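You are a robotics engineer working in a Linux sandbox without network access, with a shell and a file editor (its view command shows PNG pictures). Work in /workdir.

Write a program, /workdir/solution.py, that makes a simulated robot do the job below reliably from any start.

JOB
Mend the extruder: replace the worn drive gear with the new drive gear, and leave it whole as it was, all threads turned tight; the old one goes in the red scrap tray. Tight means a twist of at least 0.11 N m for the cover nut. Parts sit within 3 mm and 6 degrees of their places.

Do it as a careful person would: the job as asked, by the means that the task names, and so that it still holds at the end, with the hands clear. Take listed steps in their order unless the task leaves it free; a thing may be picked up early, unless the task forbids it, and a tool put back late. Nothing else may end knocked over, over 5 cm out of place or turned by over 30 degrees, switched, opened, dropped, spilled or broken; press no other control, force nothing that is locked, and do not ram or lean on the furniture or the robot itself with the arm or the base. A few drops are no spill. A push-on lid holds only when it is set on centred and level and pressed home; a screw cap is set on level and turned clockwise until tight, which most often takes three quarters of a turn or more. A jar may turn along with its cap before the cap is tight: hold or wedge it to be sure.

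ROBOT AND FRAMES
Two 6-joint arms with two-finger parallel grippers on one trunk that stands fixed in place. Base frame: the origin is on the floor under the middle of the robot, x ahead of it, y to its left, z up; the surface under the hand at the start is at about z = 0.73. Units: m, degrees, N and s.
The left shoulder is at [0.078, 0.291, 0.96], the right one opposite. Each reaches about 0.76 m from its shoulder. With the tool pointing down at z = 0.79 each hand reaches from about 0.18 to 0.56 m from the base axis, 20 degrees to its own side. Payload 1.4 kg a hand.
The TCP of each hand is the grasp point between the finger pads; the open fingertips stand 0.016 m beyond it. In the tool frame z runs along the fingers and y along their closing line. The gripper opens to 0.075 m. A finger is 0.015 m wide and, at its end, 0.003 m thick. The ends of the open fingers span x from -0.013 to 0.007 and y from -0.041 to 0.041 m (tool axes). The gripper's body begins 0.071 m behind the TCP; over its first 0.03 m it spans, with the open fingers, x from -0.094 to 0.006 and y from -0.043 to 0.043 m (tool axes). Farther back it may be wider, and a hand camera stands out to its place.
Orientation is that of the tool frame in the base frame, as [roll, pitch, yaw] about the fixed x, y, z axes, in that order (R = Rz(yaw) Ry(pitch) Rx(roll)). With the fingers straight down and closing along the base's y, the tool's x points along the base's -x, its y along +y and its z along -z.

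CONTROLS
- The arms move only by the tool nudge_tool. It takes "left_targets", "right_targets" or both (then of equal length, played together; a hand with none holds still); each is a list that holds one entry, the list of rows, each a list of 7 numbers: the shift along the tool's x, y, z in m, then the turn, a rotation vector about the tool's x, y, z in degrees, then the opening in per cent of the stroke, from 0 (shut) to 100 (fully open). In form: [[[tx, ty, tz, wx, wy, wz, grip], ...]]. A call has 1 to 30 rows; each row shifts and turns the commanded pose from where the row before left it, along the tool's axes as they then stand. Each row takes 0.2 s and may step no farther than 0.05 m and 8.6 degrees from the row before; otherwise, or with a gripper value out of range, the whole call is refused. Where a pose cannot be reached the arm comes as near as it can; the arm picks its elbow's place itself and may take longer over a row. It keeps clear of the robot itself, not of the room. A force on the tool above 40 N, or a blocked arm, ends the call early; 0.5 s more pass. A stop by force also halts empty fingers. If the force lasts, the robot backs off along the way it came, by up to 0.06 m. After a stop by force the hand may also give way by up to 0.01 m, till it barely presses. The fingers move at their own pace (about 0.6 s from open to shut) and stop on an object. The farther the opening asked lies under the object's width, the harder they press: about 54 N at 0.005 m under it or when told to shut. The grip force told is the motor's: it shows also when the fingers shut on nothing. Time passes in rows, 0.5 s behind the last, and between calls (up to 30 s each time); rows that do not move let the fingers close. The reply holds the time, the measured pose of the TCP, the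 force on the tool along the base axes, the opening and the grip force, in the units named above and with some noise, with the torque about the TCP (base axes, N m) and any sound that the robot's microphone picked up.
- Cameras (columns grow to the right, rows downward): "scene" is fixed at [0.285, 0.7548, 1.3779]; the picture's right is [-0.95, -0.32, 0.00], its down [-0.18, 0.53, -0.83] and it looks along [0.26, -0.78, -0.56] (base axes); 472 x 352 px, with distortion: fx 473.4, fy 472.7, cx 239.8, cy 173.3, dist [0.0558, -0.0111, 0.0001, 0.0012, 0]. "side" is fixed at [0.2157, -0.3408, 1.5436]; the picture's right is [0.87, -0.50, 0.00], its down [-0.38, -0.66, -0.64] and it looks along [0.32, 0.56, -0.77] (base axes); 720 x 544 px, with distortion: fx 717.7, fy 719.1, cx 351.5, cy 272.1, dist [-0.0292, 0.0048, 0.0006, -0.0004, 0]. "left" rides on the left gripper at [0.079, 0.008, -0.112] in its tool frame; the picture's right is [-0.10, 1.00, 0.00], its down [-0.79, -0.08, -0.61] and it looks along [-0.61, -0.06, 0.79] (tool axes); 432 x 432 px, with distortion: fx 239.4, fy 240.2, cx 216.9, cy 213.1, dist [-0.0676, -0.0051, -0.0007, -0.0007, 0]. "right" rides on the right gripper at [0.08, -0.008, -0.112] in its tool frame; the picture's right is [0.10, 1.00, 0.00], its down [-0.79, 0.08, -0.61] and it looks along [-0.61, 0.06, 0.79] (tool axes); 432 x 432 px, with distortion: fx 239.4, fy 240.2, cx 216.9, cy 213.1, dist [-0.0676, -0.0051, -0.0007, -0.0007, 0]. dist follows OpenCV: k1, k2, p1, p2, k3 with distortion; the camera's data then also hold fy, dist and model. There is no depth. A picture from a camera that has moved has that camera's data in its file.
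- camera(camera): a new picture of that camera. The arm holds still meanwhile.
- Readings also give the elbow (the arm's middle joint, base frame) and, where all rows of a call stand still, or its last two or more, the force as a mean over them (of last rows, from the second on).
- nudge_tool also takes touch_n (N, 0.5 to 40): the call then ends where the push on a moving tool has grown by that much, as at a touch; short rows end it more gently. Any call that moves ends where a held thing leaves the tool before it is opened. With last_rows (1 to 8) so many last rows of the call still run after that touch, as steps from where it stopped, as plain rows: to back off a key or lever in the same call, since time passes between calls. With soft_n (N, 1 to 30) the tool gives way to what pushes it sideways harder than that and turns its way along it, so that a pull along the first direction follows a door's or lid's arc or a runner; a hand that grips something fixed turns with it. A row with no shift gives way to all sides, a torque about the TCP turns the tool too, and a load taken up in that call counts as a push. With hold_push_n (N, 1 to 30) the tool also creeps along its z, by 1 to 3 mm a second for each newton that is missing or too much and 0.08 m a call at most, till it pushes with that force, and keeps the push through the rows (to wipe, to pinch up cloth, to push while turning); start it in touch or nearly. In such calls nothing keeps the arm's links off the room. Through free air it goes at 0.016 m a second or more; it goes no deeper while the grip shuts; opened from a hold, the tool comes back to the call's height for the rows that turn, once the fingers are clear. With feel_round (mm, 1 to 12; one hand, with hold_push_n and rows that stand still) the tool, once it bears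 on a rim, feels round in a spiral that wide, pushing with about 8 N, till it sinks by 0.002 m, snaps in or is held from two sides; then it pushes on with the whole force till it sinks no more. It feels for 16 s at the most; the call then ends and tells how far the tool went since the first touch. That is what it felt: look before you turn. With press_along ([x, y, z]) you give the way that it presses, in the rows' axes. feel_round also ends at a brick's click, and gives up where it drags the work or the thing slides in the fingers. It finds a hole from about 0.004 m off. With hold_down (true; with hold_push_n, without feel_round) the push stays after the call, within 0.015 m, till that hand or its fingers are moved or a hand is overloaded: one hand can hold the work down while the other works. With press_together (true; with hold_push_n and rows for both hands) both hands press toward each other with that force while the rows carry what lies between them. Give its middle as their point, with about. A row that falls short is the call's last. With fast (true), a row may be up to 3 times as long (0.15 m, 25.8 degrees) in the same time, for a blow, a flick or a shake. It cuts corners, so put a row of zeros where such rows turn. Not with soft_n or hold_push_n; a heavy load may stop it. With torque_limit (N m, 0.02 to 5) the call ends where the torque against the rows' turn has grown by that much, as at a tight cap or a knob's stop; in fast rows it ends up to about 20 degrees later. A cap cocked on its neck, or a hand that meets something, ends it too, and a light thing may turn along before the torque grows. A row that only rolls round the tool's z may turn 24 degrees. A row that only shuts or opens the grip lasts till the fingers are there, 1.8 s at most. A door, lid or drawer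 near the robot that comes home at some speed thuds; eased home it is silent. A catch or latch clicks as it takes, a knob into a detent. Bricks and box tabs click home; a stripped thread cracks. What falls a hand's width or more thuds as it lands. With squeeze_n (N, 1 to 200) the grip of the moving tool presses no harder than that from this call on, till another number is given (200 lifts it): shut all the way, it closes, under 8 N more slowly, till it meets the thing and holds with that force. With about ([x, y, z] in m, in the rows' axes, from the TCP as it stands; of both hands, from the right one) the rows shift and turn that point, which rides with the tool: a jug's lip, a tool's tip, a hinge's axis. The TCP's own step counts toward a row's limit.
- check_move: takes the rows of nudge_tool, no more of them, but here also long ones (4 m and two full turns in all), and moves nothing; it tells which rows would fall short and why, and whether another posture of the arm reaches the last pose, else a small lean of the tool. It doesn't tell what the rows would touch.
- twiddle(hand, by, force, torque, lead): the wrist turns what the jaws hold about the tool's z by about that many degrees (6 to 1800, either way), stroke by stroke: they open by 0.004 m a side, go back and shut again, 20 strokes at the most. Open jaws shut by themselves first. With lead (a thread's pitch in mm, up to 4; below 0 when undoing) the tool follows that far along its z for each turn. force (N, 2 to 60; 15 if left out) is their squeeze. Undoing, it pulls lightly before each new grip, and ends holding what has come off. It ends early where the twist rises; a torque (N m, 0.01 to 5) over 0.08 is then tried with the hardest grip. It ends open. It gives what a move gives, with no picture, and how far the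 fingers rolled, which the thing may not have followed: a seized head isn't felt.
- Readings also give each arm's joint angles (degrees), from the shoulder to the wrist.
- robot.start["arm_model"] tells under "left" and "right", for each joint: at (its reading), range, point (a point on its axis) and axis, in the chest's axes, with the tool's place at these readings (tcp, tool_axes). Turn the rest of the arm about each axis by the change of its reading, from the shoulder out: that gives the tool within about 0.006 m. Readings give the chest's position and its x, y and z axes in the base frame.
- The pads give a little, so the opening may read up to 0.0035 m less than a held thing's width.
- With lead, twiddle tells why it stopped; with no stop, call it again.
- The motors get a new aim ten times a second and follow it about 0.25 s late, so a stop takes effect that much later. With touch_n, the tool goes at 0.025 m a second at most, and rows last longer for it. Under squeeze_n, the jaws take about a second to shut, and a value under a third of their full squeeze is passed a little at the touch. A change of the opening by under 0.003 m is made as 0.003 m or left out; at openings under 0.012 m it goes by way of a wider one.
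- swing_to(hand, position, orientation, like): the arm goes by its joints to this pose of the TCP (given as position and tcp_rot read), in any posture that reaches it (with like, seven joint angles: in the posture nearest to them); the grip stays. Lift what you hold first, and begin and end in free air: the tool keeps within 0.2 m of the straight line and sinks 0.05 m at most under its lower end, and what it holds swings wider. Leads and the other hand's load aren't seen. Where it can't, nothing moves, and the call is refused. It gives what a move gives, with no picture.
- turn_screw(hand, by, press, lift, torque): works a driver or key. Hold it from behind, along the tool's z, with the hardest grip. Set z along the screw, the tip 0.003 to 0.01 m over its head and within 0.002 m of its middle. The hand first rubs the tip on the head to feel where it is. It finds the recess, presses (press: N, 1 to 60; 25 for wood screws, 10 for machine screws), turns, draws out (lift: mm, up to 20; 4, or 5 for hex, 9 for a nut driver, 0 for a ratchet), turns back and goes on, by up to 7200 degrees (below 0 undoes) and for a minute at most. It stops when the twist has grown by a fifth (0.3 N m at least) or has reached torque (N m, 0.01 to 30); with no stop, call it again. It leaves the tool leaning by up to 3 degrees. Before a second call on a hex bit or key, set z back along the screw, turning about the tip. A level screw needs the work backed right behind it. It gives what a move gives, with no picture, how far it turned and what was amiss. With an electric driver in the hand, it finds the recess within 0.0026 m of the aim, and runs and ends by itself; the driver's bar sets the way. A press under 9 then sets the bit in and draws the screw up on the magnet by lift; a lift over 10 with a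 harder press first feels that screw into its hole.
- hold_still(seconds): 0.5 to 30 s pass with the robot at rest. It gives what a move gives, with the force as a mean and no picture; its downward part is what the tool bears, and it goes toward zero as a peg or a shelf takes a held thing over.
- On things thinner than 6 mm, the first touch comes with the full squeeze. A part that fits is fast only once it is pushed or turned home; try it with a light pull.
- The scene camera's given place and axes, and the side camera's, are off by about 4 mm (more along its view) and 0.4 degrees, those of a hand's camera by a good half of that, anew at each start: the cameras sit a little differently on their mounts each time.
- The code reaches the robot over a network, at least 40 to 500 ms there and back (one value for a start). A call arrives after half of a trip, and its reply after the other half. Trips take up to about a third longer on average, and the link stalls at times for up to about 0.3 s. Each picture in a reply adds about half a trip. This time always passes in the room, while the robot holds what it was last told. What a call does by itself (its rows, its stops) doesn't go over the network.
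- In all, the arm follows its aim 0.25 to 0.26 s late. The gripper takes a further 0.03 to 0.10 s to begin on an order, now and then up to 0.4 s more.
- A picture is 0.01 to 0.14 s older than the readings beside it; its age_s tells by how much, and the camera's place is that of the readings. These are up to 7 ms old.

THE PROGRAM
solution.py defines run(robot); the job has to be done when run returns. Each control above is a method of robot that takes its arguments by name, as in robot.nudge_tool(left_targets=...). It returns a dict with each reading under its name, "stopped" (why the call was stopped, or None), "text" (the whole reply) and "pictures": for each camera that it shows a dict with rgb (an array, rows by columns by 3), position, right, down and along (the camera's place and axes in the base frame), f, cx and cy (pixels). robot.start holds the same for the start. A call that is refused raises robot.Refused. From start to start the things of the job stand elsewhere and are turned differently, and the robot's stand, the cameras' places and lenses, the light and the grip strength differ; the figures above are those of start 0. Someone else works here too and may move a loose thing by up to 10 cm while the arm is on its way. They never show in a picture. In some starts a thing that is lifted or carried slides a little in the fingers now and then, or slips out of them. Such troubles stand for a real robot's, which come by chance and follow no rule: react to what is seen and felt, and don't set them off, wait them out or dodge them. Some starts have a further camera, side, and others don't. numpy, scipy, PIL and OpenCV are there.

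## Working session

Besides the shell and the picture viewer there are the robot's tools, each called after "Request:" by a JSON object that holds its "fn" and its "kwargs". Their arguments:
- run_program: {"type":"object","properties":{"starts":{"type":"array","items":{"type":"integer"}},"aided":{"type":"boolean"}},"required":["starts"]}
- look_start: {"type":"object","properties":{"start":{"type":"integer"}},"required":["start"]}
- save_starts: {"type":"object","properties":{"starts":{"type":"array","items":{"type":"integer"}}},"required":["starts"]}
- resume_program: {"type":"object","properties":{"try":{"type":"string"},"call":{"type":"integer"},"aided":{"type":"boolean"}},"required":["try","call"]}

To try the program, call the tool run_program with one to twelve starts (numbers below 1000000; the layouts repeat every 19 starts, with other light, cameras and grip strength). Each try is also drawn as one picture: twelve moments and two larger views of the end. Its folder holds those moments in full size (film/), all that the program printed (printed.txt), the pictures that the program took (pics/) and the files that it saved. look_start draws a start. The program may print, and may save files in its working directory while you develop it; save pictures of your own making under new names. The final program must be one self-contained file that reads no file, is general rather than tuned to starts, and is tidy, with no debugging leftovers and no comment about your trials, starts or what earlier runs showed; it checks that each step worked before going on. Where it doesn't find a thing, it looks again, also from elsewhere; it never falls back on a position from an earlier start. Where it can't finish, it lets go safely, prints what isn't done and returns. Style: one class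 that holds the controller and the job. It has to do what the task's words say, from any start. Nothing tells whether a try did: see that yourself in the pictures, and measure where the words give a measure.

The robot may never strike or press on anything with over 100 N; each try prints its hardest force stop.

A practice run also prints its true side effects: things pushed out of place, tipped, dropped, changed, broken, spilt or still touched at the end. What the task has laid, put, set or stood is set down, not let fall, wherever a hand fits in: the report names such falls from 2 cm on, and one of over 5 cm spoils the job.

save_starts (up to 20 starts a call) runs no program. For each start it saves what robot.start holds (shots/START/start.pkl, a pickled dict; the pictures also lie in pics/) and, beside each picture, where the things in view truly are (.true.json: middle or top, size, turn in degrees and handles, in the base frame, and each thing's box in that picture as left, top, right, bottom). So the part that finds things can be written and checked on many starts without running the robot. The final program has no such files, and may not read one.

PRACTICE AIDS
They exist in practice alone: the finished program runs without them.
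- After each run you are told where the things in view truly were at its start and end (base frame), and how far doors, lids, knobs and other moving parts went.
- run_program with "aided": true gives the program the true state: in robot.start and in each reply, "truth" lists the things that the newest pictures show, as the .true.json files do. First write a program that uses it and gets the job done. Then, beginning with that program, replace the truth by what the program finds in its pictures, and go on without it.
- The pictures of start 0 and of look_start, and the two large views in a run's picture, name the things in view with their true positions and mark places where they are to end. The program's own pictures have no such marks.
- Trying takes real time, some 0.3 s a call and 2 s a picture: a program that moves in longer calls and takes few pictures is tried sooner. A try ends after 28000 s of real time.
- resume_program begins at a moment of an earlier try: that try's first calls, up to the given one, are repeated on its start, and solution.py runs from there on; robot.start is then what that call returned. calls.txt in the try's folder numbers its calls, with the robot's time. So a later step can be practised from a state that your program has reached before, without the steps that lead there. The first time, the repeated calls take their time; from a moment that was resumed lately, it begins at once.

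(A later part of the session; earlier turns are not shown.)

```bash
cd /workdir; cp mender.py solution.py; sed -n 1,520p mender.py
```

```text
"""Replaces the extruder's worn drive gear, with the left arm and the camera on its hand.

Poses are 4 x 4 matrices, lengths millimetres. The extruder's own frame lies on the motor shaft, at the
cover's underside, with y along the cover. A part's own frame lies in the middle of its underside.
"""
from itertools import chain, product
from types import SimpleNamespace

import cv2
import numpy as np
from scipy.optimize import least_squares
from scipy.spatial import ConvexHull
from scipy.spatial.transform import Rotation


def frame(rotation=np.eye(3), place=(0, 0, 0)):
    pose = np.eye(4)
    pose[:3, :3], pose[:3, 3] = rotation, place
    return pose


def shift(x, y, z):
    return frame(place=(x, y, z))


def up(z):
    return shift(0, 0, z)


def turn(vector):
    return Rotation.from_rotvec(vector).as_matrix()


def unturn(rotation):
    return Rotation.from_matrix(rotation).as_rotvec()


def spin(degrees, axis=2):
    return frame(turn(np.eye(3)[axis] * np.radians(degrees)))


def inv(pose):
    return frame(pose[:3, :3].T, -pose[:3, :3].T @ pose[:3, 3])


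def carry(pose, points):
    return np.asarray(points) @ pose[:3, :3].T + pose[:3, 3]


def square(matrix):
    """The rotation nearest to a rounded one."""
    u, _, v = np.linalg.svd(matrix)
    return u @ v


def bump(pose, step):
    return pose @ frame(turn(step[3:]), step[:3])


def gap(a, b):
    """The shift and the rotation vector that lead from pose b to pose a."""
    return np.r_[a[:3, 3] - b[:3, 3], unturn(a[:3, :3] @ b[:3, :3].T)]


def bridge(pose, step):
    """The pose that lies such a gap away."""
    return frame(turn(step[3:]) @ pose[:3, :3], pose[:3, 3] + step[:3])


def yaw_of(pose):
    """The heading of a part, or of the hand: the y axis of either is level."""
    return np.degrees(np.arctan2(-pose[0, 1], pose[1, 1]))


def tilt_of(pose):
    return np.degrees(np.arccos(np.clip(pose[2, 2], -1, 1)))


def lean_of(pose):
    """How far the hand leans back."""
    ahead, _, height = (spin(-yaw_of(pose)) @ pose)[:3, 2]
    return np.degrees(np.arctan2(ahead, -height))


def level(pose):
    return frame(place=pose[:3, 3]) @ spin(yaw_of(pose))


def hand(yaw, lean):
    """The tool with its fingertips under a grasp point, leaning back. At 20 degrees the fingers' wedge points down."""
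    back = 15.5 * np.sin(np.radians(lean)) - 2 * np.cos(np.radians(lean))
    return spin(yaw) @ shift(-back, 0, 0) @ spin(-lean, 1) @ frame(np.diag([-1.0, 1, -1]))


def box(middle, size):
    return 'box', np.array(middle, float), np.array(size) / 2


def drum(x, y, foot, top, radius, kind='drum'):
    return kind, np.array([x, y, (foot + top) / 2]), np.array([radius, radius, (top - foot) / 2])


# The extruder and what it stands on.
BODY = [box((0, 0, -20), (46.8, 88.5, 6)), drum(0, 0, -17, 21, 2.5)] + [
    shape for y in (-35, 35) for shape in (drum(0, y, -17, 0, 6.95), drum(0, y, 0, 13.6, 2.5))]
FILAMENT_PATH = [drum(0, -16.5, -11, -5.1, 6.7)] + [
    shape for k in (-1, 1) for shape in (box((k * 19.9, -13.6, -10), (8, 10, 14)), box((k * 28.3, -13.6, -9), (8.8, 5.4, 5.4)))]
GEAR = [drum(0, 0, 0, 16, 7.5), drum(0, 0, 15.99, 16, 2.8), drum(0, 0, 0, 0.01, 2.8)]
WORN_BAND = [drum(0, 0, 5.5, 10.6, 7.5)]
COVER = [box((0, 0, 4), (44, 90, 8))] + [drum(0, y, 7.99, 8, radius) for y, radius in ((-35, 3.2), (0, 3.75), (35, 3.2))]
NUT = [drum(0, 0, 3.3, 14, 11.5, 'ribbed'), drum(0, 0, 0, 3.3, 7.2)]
WHEEL = [drum(0, 0, 0, 13, 15.2, 'ribbed')]
MOTOR = box((0, 0, -42), (60, 60, 38))
BULK = box((0, 0, -17), (68, 92, 88))
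BOARD = box((10, 0, -65.5), (240, 560, 9))
BOARD_Z, TABLE_Z, TRAVEL_Z = -61, -70, 72
TABLE_IN_BASE = 730
THREAD_LENGTH, THREAD_TURN, TIGHT = 4.5, 2170, 0.3

# Hue from and to, saturation from and to.
COLOURS = {'blue': (200, 245, 0.4, 1), 'orange': (14, 42, 0.56, 1), 'brass': (33, 62, 0.56, 1), 'red': (-14, 11, 0.5, 1),
           'steel': (0, 360, 0, 0.3), 'dull steel': (0, 360, 0, 0.5)}

# The arm and its hand.
JOINTS = [0, 1, 3, 4, 5, 6]
DITHER = np.radians([0.42, 1.0, -1.0, 0.85, 0.5, 0.7])
STIFFNESS = np.array([75, 75, 75, 14, 10, 10]) * 1e3
FINGER_EDGES = [[(7, 2.44, 15), (7, 7.42, -12.84), (7, 22.94, -50)],
                [(-4.45, 0.09, 14), (-16.72, 0.05, 0), (-40.6, 1.76, -26)],
                [(7, 1, 13.9), (7, 2.2, 13.9)]]
FINGER_SECTIONS = [[(7, 0, 15), (7, 2.6, 15), (-3, 0, 16), (-3, 2.6, 16)],
                   [(7, 0, -13), (7, 7.5, -13), (-29, 0, -13), (-29, 7.5, -13)],
                   [(7, 0, -62), (7, 27, -56), (-75, 0, -62), (-75, 24, -62)]]
PALM = box((-44, 0, -110), (102, 130, 102))
CAMERA = box((80, 8, -118), (44, 44, 44))
TRUNK_FRONT = 168


class ExtruderRepair:
    """Moves the soft arm by what the hand camera sees. A lost part raises LookupError, a dead end RuntimeError."""

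    def __init__(self, robot):
        self.robot = robot
        self.last = start = robot.start
        chest = frame(square(np.array(start['chest axes']).T), np.array(start['chest position']) * 1e3)
        model = start['arm_model']['left']
        axes = np.array(model['axis'])[JOINTS] @ chest[:3, :3].T
        self.arm = SimpleNamespace(
            zero=np.radians(model['at'])[JOINTS], limits=np.radians(model['range'])[JOINTS].T,
            points=carry(chest, np.array(model['point'])[JOINTS] * 1e3), axes=axes / np.linalg.norm(axes, axis=1)[:, None],
            tool=chest @ frame(square(np.array(model['tool_axes']).T), np.array(model['tcp']) * 1e3))
        self.aim = {side: self.read(side) for side in ('left', 'right')}
        self.opening = 75.0
        self.offsets = np.zeros(6)  # true joint angles less the read ones
        self.fingers = np.eye(4)  # the true TCP in the frame of the modelled one
        self.rest = np.zeros(6)  # the gap that these two left at the last look
        self.doubt = 0.5  # how far the next resting pose may correct the aim, which a stop leaves unsure
        self.given_mount = inv(self.read()) @ self.camera_pose(start['pictures']['left'])
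        self.mount = self.find_mount(start['pictures']['left'])
        self.fixed_cameras = [name for name in ('scene', 'side') if name in start['pictures']]
        self.extruder = self.tray = self.holding = None
        self.path_shapes = []
        self.lean = 20  # of the hand at work

        def part(name, shapes, width, colour, hold, seat, pin, yaws=(), place='seat'):
            """hold: the TCP over its underside. pin: the top of its pin. yaws: the hand's at its seat.

            place is one of seat, hand, loose, tray and lost; rise is its height over the seat while on its pin.
            """
            return SimpleNamespace(name=name, shapes=shapes, width=width, colour=colour, hold=hold, seat=seat, yaws=yaws,
                                   entry=pin - seat[2, 3], place=place, rise=0.0, pose=None, held=None, trust=0,
                                   grounded=False, sized=False, doubted=False, misses=[], spot=None, quality=0)

        self.wheel = part('feed wheel', WHEEL, 30, 'blue', 19.5, up(12), 21.5, (-55, 55, -125, 125))
        self.nuts = [part(f'cover nut {k + 1}', NUT, 23, 'steel', 20, shift(0, y, 8), 14.5) for k, y in enumerate((35, -35))]
        self.cover = part('cover', COVER, 44, 'orange', 17.8, up(0), 21.5, (-90, 90))
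        self.worn = part('worn gear', GEAR + WORN_BAND, 15, 'dull steel', 25.5, up(-17), 21.5, (-90, 90))
        self.gear = part('new gear', GEAR, 15, 'brass', 25.5, up(-17), 21.5, (-90, 90), 'lost')
        self.knobs = [*self.nuts, self.wheel]
        self.parts = [self.gear, self.worn, self.cover, *self.knobs]
        self.steps = ([('survey', None)] + [('take_off', p) for p in (self.wheel, *self.nuts, self.cover)]
                      + [('scrap', self.worn)] + [('put_on', p) for p in (self.gear, self.cover, *self.nuts, self.wheel)])

    # ------------------------------------------------------------------ kinematics

    def read(self, side='left'):
        rotation = Rotation.from_euler('xyz', self.last[side + '_tcp_rot'], degrees=True).as_matrix()
        return frame(rotation, np.array(self.last[side + '_position']) * 1e3)

    def forward(self, angles):
        """The tool's pose and Jacobian."""
        pose, points, axes = np.eye(4), [], []
        for point, axis, rotation in zip(self.arm.points, self.arm.axes, turn(self.arm.axes * (angles - self.arm.zero)[:, None])):
            points.append(carry(pose, point))
            axes.append(pose[:3, :3] @ axis)
            pose = pose @ frame(rotation, point - rotation @ point)
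        pose = pose @ self.arm.tool
        return pose, np.vstack([np.cross(axes, pose[:3, 3] - points).T, np.transpose(axes)])

    def fk(self, angles):
        return self.forward(angles)[0]

    def ik(self, pose):
        way = pose[:2, 3] - self.arm.points[0, :2]
        angles = np.radians([-self.heading(way), 40, 70, 50, 90, 0])
        scale = np.array([1e-3] * 3 + [1] * 3)
        for _ in range(40):
            now, jacobian = self.forward(angles)
            error, jacobian = gap(pose, now) * scale, jacobian * scale[:, None]
            if np.abs(error).max() < 1e-6:
                break
            step = np.linalg.solve(jacobian.T @ jacobian + 1e-5 * np.eye(6), jacobian.T @ error)
            angles = angles + step * min(1, 0.4 / np.abs(step).max())
        return angles

    @staticmethod
    def heading(way):
        return np.degrees(np.arctan2(way[1], way[0]))

    def reaches(self, pose, spare=22):
        """Whether the arm gets there, with the elbow bent by spare degrees at least."""
        pose = pose @ inv(self.fingers)
        angles = self.ik(pose)
        low, high = self.arm.limits + self.offsets + np.radians([[4], [-4]])
        return (np.abs(gap(pose, self.fk(angles))).max() < 0.01 and angles[2] > np.radians(spare)
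                and (angles > low).all() and (angles < high).all())

    def tool(self, angles=None):
        """Where the tool truly is, now or at these read joint angles."""
        angles = self.ik(self.read()) if angles is None else angles
        return bridge(self.fk(angles + self.offsets) @ self.fingers, self.rest)

    # ------------------------------------------------------------------ moving

    def order(self, pose, push=0.0, dither=0.0):
        """The command that brings the tool to pose and has it push straight down there with so many newtons."""
        angles = self.ik(bridge(pose, -self.rest) @ inv(self.fingers))
        yielding = -push * self.forward(angles)[1][2] / STIFFNESS
        low, high = self.arm.limits + np.radians([[2], [-2]])
        return self.fk(np.clip(angles - self.offsets + yielding + DITHER * dither, low, high))

    def send(self, commands, side='left', **options):
        """Plays commanded poses, a row each; a number is a row that sets the opening. False where it was stopped."""
        for first in range(0, len(commands), 30):
            rows, aim = [], self.aim[side]
            for command in commands[first:first + 30]:
                if np.isscalar(command):
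                    self.opening, command = float(np.clip(command, 0, 75)), aim
                step = inv(aim) @ command
                slide, twist = step[:3, 3].round(1), np.degrees(unturn(step[:3, :3])).round(2)
                aim = aim @ frame(turn(np.radians(twist)), slide)
                rows.append([*map(float, (slide / 1e3).round(4)), *map(float, twist), self.opening / 0.75])
            fast = any(np.linalg.norm(row[:3]) > 0.0499 or np.linalg.norm(row[3:6]) > 8.55 for row in rows)
            self.last = self.robot.nudge_tool(**{side + '_targets': [rows]}, **options, **({'fast': True} if fast else {}))
            stopped = self.last['stopped'] or 'out of reach' in self.last['text']
            self.aim[side], self.doubt = (self.read(side), 1.0) if stopped else (aim, self.doubt)
            if self.holding and ('left the tool' in self.last['text'] or not self.grips(self.holding)):
                self.lose(self.holding, self.tool() @ self.holding.held)
            if stopped:
                return False
        return True

    def lose(self, part, pose):
        part.place, part.pose, part.grounded, self.holding = 'lost', pose, False, None
        raise LookupError(f'the {part.name} is not where it should be')

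    def grips(self, part):
        return -4 < self.last['left_width'] * 1e3 - part.width < 2

    def line(self, a, b, step=25.0):
        """Poses from a to b, step apart."""
        way = gap(b, a)
        count = int(np.ceil(max(np.linalg.norm(way[:3]) / step, np.degrees(np.linalg.norm(way[3:])) / 7.5, 1)))
        return [bridge(a, way * t) for t in np.linspace(0, 1, count + 1)[1:]]

    def shaken(self, pose, push=0.0, rows=10, size=1.0):
        """A fading dither about the pose, which leaves no joint stuck to one side."""
        return [self.order(pose, push, size * (1 - k / rows) * (-1) ** k) for k in range(rows + 1)]

    def settle(self, pose, before=()):
        """Goes to a pose in free air. False where it was stopped."""
        commands = list(before) or self.line(self.aim['left'], self.order(pose), 12)
        if not self.send(commands + self.shaken(pose)):
            return False
        miss = np.clip(gap(self.read(), self.aim['left']), -15 * self.doubt, 15 * self.doubt)
        self.aim['left'] = bridge(self.aim['left'], self.doubt * miss)
        self.doubt = max(0.15, self.doubt / (1 + self.doubt))
        return True

    def glide(self, pose, step=2.0, push=0.0):
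        """Creeps along a straight line, under dither so that the tool gives way to what guides it."""
        path = self.line(self.tool(), pose, step)
        commands = [self.order(p, push * (k + 1) / len(path), 0.7 * (-1) ** (len(path) - k)) for k, p in enumerate(path)]
        self.send(commands + self.shaken(pose, push, 6, 0.7))

    def raised(self, pose):
        """The pose over this one that is clear of all things."""
        height = TRAVEL_Z + (TABLE_IN_BASE - TABLE_Z if self.extruder is None else self.extruder[2, 3])
        return up(max(height - pose[2, 3], 0)) @ pose

    def route(self, pose, opening):
        """The commands that rise over everything, cross, and come down on pose."""
        start = self.tool()
        if np.hypot(*gap(pose, start)[:2]) < 12 and np.linalg.norm(gap(pose, start)[3:]) < 0.15:
            a, b = (up(max(start[2, 3], pose[2, 3]) - p[2, 3]) @ p for p in (start, pose))
        else:
            self.rest = np.zeros(6)
            start = self.tool()
            a, b = self.raised(start), self.raised(pose)
        first, final = self.ik(a), self.ik(b)
        count = int(np.ceil(max(np.linalg.norm(gap(a, b)[:3]) / 35, np.degrees(np.abs(final - first)).max() / 12, 1)))
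        across = [frame(self.fk(first + (final - first) * t)[:3, :3], a[:3, 3] + (b - a)[:3, 3] * t)
                  for t in np.linspace(0, 1, count + 1)[1:]]
        commands = self.line(self.aim['left'], self.order(start), 30)[:-1]
        commands += [self.order(p) for p in self.line(start, a, 18) + [a] + across + [b]]
        commands += [] if opening is None else [opening]
        return commands + [self.order(p) for p in self.line(b, pose, 15)]

    def travel(self, pose, opening=None, exactly=True):
        for _ in range(3):
            commands = self.route(pose, opening)
            if self.settle(pose, commands) if exactly else self.send(commands):
                return
        raise RuntimeError('the arm does not get through')

    def park_right_arm(self):
        rest = shift(270, -360, 960) @ hand(0, 0)
        self.send(self.line(self.aim['right'], rest, 40), 'right')

    # ------------------------------------------------------------------ outlines in pictures

    @staticmethod
    def camera_pose(picture):
        return frame(square(np.array([picture['right'], picture['down'], picture['along']]).T), np.array(picture['position']) * 1e3)

    @staticmethod
    def project(picture, points):
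        k1, k2, p1, p2, k3 = picture.get('dist', np.zeros(5))
        depth = np.maximum(points[..., 2], 0.1)
        x, y = points[..., 0] / depth, points[..., 1] / depth
        r = np.minimum(x * x + y * y, 2.5)
        d = 1 + r * (k1 + r * (k2 + r * k3))
        return np.stack([picture['f'] * (x * d + 2 * p1 * x * y + p2 * (r + 2 * x * x)) + picture['cx'],
                         picture.get('fy', picture['f']) * (y * d + p1 * (r + 2 * y * y) + 2 * p2 * x * y) + picture['cy']], -1)

    @staticmethod
    def rays(picture, pixels):
        lens = np.array([[picture['f'], 0, picture['cx']], [0, picture.get('fy', picture['f']), picture['cy']], [0, 0, 1]])
        flat = cv2.undistortPoints(np.asarray(pixels, float).reshape(-1, 1, 2), lens, np.array(picture.get('dist', np.zeros(5)), float))
        return np.c_[flat.reshape(-1, 2), np.ones(len(flat))]

    def on_plane(self, picture, pixels, height):
        """Where the pixels' rays meet a level plane."""
        eye = picture['eye']
        rays = self.rays(picture, pixels) @ eye[:3, :3].T
        return eye[:3, 3] + rays * ((height - eye[2, 3]) / np.minimum(rays[:, 2], -0.05))[:, None]

    @staticmethod
    def outline(shape, eye, step):
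        """Points on the edges that a shape shows to the eye, and the edges' directions there."""
        kind, middle, half = shape
        if kind == 'edge':
            way = half - middle
            count = max(3, int(np.linalg.norm(way) / step))
            return middle + way * np.linspace(0.08, 0.92, count)[:, None], np.tile(way / np.linalg.norm(way), (count, 1))
        eye, points, ways = eye - middle, [], []

        def straight(base, axis, trim):
            along = np.linspace(-1, 1, max(2, int(2 * half[axis] / step))) * max(half[axis] - trim, half[axis] * 0.3)
            points.append(base + np.outer(along, np.eye(3)[axis]))
            ways.append(np.tile(np.eye(3)[axis], (len(along), 1)))

        if kind == 'box':
            for a in range(3):
                for signs in ((1, 1), (1, -1), (-1, 1), (-1, -1)):
                    corner = np.insert(np.array(signs, float), a, 0)
                    if (eye * corner > half).any():
                        straight(corner * half, a, 1.8)
        else:
            count = 72 if kind == 'ribbed' else max(12, int(2 * np.pi * half[0] / step))
            angle = (np.arange(count) + 0.5) * 2 * np.pi / count
            out = np.c_[np.cos(angle), np.sin(angle), 0 * angle]
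            depth = 0.052 * half[0] * (kind == 'ribbed')
            radius = half[0] - depth * (1.45 - np.cos(12 * angle))
            along = np.cross([0, 0, 1], out) * radius[:, None] - out * (8 * depth * np.sin(12 * angle))[:, None]
            for k in (-1, 1):
                seen = (out @ eye > half[0] + 0.3 * np.hypot(*eye[:2]) * (depth > 0)) | (eye[2] * k > half[2])
                points.append((out * radius[:, None] + [0, 0, k * half[2]])[seen])
                ways.append((along / np.linalg.norm(along, axis=1)[:, None])[seen])
                side = np.arctan2(eye[1], eye[0]) + k * np.arccos(min(1, half[0] / np.hypot(*eye[:2])))
                out_side = np.array([np.cos(side), np.sin(side), 0])
                straight(out_side * (out @ out_side * radius).max() if depth else out_side * half[0], 2, 1)
        return np.vstack(points) + middle, np.vstack(ways)

    @staticmethod
    def hides(shape, eye, points, grow):
        """Which points lie behind a shape, seen from the eye."""
        kind, middle, half = shape
        if kind == 'edge':
            return np.zeros(len(points), bool)
        ways = np.where(np.abs(points - eye) < 1e-9, 1e-9, points - eye)
        if kind == 'hull':
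            slope = ways @ middle.T
            cross = (grow - middle @ eye - half) / np.where(np.abs(slope) < 1e-9, 1e-9, slope)
            enter, leave = np.where(slope < 0, cross, -9).max(1), np.where(slope >= 0, cross, 9).min(1)
        else:
            eye, half = eye - middle, half + grow
            near, far = np.sort([(-half - eye) / ways, (half - eye) / ways], axis=0)
            enter, leave = near.max(1), far.min(1)
            if kind != 'box':
                a, b = (ways[:, :2] ** 2).sum(1), ways[:, :2] @ eye[:2]
                root = b * b - a * (eye[:2] @ eye[:2] - half[0] ** 2)
                enter = np.maximum((-b - np.sqrt(np.abs(root))) / a, near[:, 2])
                leave = np.where(root > 0, np.minimum((-b + np.sqrt(np.abs(root))) / a, far[:, 2]), -1)
        return (enter < leave) & (leave > 0) & (enter < 0.999 - 2.5 * grow / np.linalg.norm(ways, axis=1))

    @staticmethod
    def finger_corners(width):
        return [(np.array(a + b) + [0, width / 2, 0]) * [1, k, 1] for k in (-1, 1) for a, b in zip(FINGER_SECTIONS, FINGER_SECTIONS[1:])]

    def hidden(self, things, points, grow=1.0):
        """Which points lie behind any of the things: pairs of a pose and shapes, all in the camera's frame."""
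        behind = np.zeros(len(points), bool)
        for pose, shapes in things:
            for shape in shapes:
                behind |= self.hides(shape, inv(pose)[:3, 3], carry(inv(pose), points), grow)
        return behind

    def visible_edges(self, pose, shapes, things, step):
        eye = inv(pose)[:3, 3]
        outlines = [self.outline(shape, eye, step) for shape in shapes]
        points, ways = (np.vstack(x) for x in zip(*outlines))
        owner = np.repeat(np.arange(len(shapes)), [len(o[0]) for o in outlines])
        seen = ~self.hidden(things, carry(pose, points))
        for k, shape in enumerate(shapes):
            seen &= ~(self.hides(shape, eye, points, 0.5) & (owner != k))
        return points[seen], ways[seen]

    def edges_in_picture(self, picture, pose, points, ways):
        """The points' pixels, the unit normals of their edges, and which of them lie in the picture."""
        points = carry(pose, points)
        pixels = self.project(picture, points)
        along = self.project(picture, points + ways @ pose[:3, :3].T * 0.1) - pixels
        normals = along[:, ::-1] * [1, -1] / (np.linalg.norm(along, axis=1)[:, None] + 1e-12)
        inside = (pixels > 3).all(1) & (pixels < np.array(picture['rgb'].shape[1::-1]) - 4).all(1)
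        return pixels, normals, inside & (points[:, 2] > 20) & ((points[:, :2] ** 2).sum(1) < 2.4 * points[:, 2] ** 2)

    @staticmethod
    def nearest_edges(picture, pixels, normals, reach):
        """The picture's edge across each pixel and its weight. Its exact place is found in linear light."""
        steps = np.arange(-reach - 1.5, reach + 1.51, 0.5)
        image, profiles = picture['rgb'].astype(np.float32), []
        for aside in (-1, 0, 1):
            grid = (pixels[:, None] + normals[:, None] * steps[:, None] + normals[:, None, ::-1] * [-aside, aside]).astype(np.float32)
            profiles.append(cv2.remap(image, grid[..., 0], grid[..., 1], cv2.INTER_CUBIC, borderMode=cv2.BORDER_REPLICATE))
        profile, askew = np.mean(profiles, 0), np.linalg.norm(profiles[2] - profiles[0], axis=2)[:, 2:-2]
        steps, rows = steps[2:-2], np.arange(len(pixels))
        slope = np.linalg.norm(profile[:, 4:] - profile[:, :-4], axis=2)
        peak = (slope[:, 1:-1] >= slope[:, :-2]) & (slope[:, 1:-1] > slope[:, 2:])
        score = peak * np.minimum(slope[:, 1:-1], 60) * np.exp(-(steps[1:-1] / reach) ** 2)
        best = score.argmax(1) + 1
        weight = np.minimum(slope[rows, best], 60) / 60 * (peak.any(1) & (slope[rows, best] > np.maximum(10, 1.1 * askew[rows, best])))
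        slope = np.linalg.norm(profile[:, 4:] ** 2 - profile[:, :-4] ** 2, axis=2)
        best = np.clip(best + np.argmax([slope[rows, best + k] for k in (-1, 0, 1)], 0) - 1, 1, len(steps) - 2)
        a, b, c = (slope[rows, best + k] for k in (-1, 0, 1))
        across = steps[best] + np.clip(0.25 * (a - c) / np.minimum(a - 2 * b + c, -1e-6), -0.4, 0.4)
        return pixels + normals * across[:, None], weight

    def slide_to_match(self, picture, pose, shapes, things, reach):
        """Shifts a pose across the view by up to reach pixels, to where its outline meets most edges."""
        if 'edges' not in picture:
            image = cv2.GaussianBlur(picture['rgb'].astype(np.float32), (0, 0), 0.8)
            dx, dy = cv2.Sobel(image, cv2.CV_32F, 1, 0) / 4, cv2.Sobel(image, cv2.CV_32F, 0, 1) / 4
            slopes = [np.linalg.norm(dx * np.cos(a) + dy * np.sin(a), axis=2) for a in np.arange(8) * np.pi / 8]
            picture['edges'] = [cv2.GaussianBlur(np.clip(slopes[k] - slopes[k - 4], 0, 40), (0, 0), 1.0) for k in range(8)]
        points, ways = self.visible_edges(pose, shapes, things, 2)
        pixels, normals, inside = self.edges_in_picture(picture, pose, points, ways)
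        if not inside.any():
            return pose
        maps = [np.pad(edges, reach, constant_values=8) for edges in picture['edges']]
        kinds = np.round(np.arctan2(normals[inside, 1], normals[inside, 0]) * 8 / np.pi).astype(int) % 8
        score = sum(maps[k][y:y + 2 * reach + 1, x:x + 2 * reach + 1] for (x, y), k in zip(pixels[inside].round().astype(int), kinds))
        best = np.array(np.unravel_index(score.argmax(), score.shape))[::-1] - reach
        middle = carry(pose, points[inside]).mean(0)
        ray = self.rays(picture, self.project(picture, middle) + best)[0]
        return frame(place=ray * np.linalg.norm(middle) / np.linalg.norm(ray) - middle) @ pose

    def fit(self, picture, pose, shapes, things, freedom, expected=None, reaches=(4, 3, 2, 2, 2), step=1.5):
        """Fits a pose in the camera's frame to the picture's edges. Returns it, and the share of its outline that fits.

        freedom is how far it is likely to lie from the expected pose: mm along its axes, then degrees about them.
        """
        expected = pose if expected is None else expected
        offset = inv(expected) @ pose
        state = np.r_[offset[:3, 3], unturn(offset[:3, :3])]
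        stiffness = 1 / np.r_[freedom[:3], np.radians(freedom[3:])] ** 2
        for reach in reaches:
            points, ways = self.visible_edges(pose, shapes, things, step)
            if len(points) < 6:
                return pose, 0.0
            pixels, normals, inside = self.edges_in_picture(picture, pose, points, ways)
            found, weight = self.nearest_edges(picture, pixels, normals, reach)
            weight, scale = weight * inside, max(0.5, reach * 0.3)

            def misses(x):
                return ((self.project(picture, carry(bump(expected, x), points)) - found) * normals).sum(1)

            for _ in range(3):
                miss = misses(state)
                jacobian = np.array([misses(state + d) - miss for d in np.eye(6) * 1e-5]).T * 1e5
                robust = weight / (1 + (miss / scale) ** 2) ** 2 / scale ** 2
                state = state - np.linalg.solve(jacobian.T @ (jacobian * robust[:, None]) + np.diag(stiffness),
                                                jacobian.T @ (robust * miss) + stiffness * state)
            pose = bump(expected, state)
        return pose, ((np.abs(misses(state)) < 0.8) & (weight > 0)).sum() / max(inside.sum(), 20)

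    def fit_part(self, picture, pose, part, things, freedom, expected=None):
        """Like fit, from several starts, since one rib or edge is easily taken for the next."""
        expected, kind = pose if expected is None else expected, part.shapes[0][0]
        others = {'ribbed': [spin(phase) for phase in (7.5, 15, -7.5)], 'box': [shift(0, y, 0) for y in (-7, -3, 3, 7)]}
```

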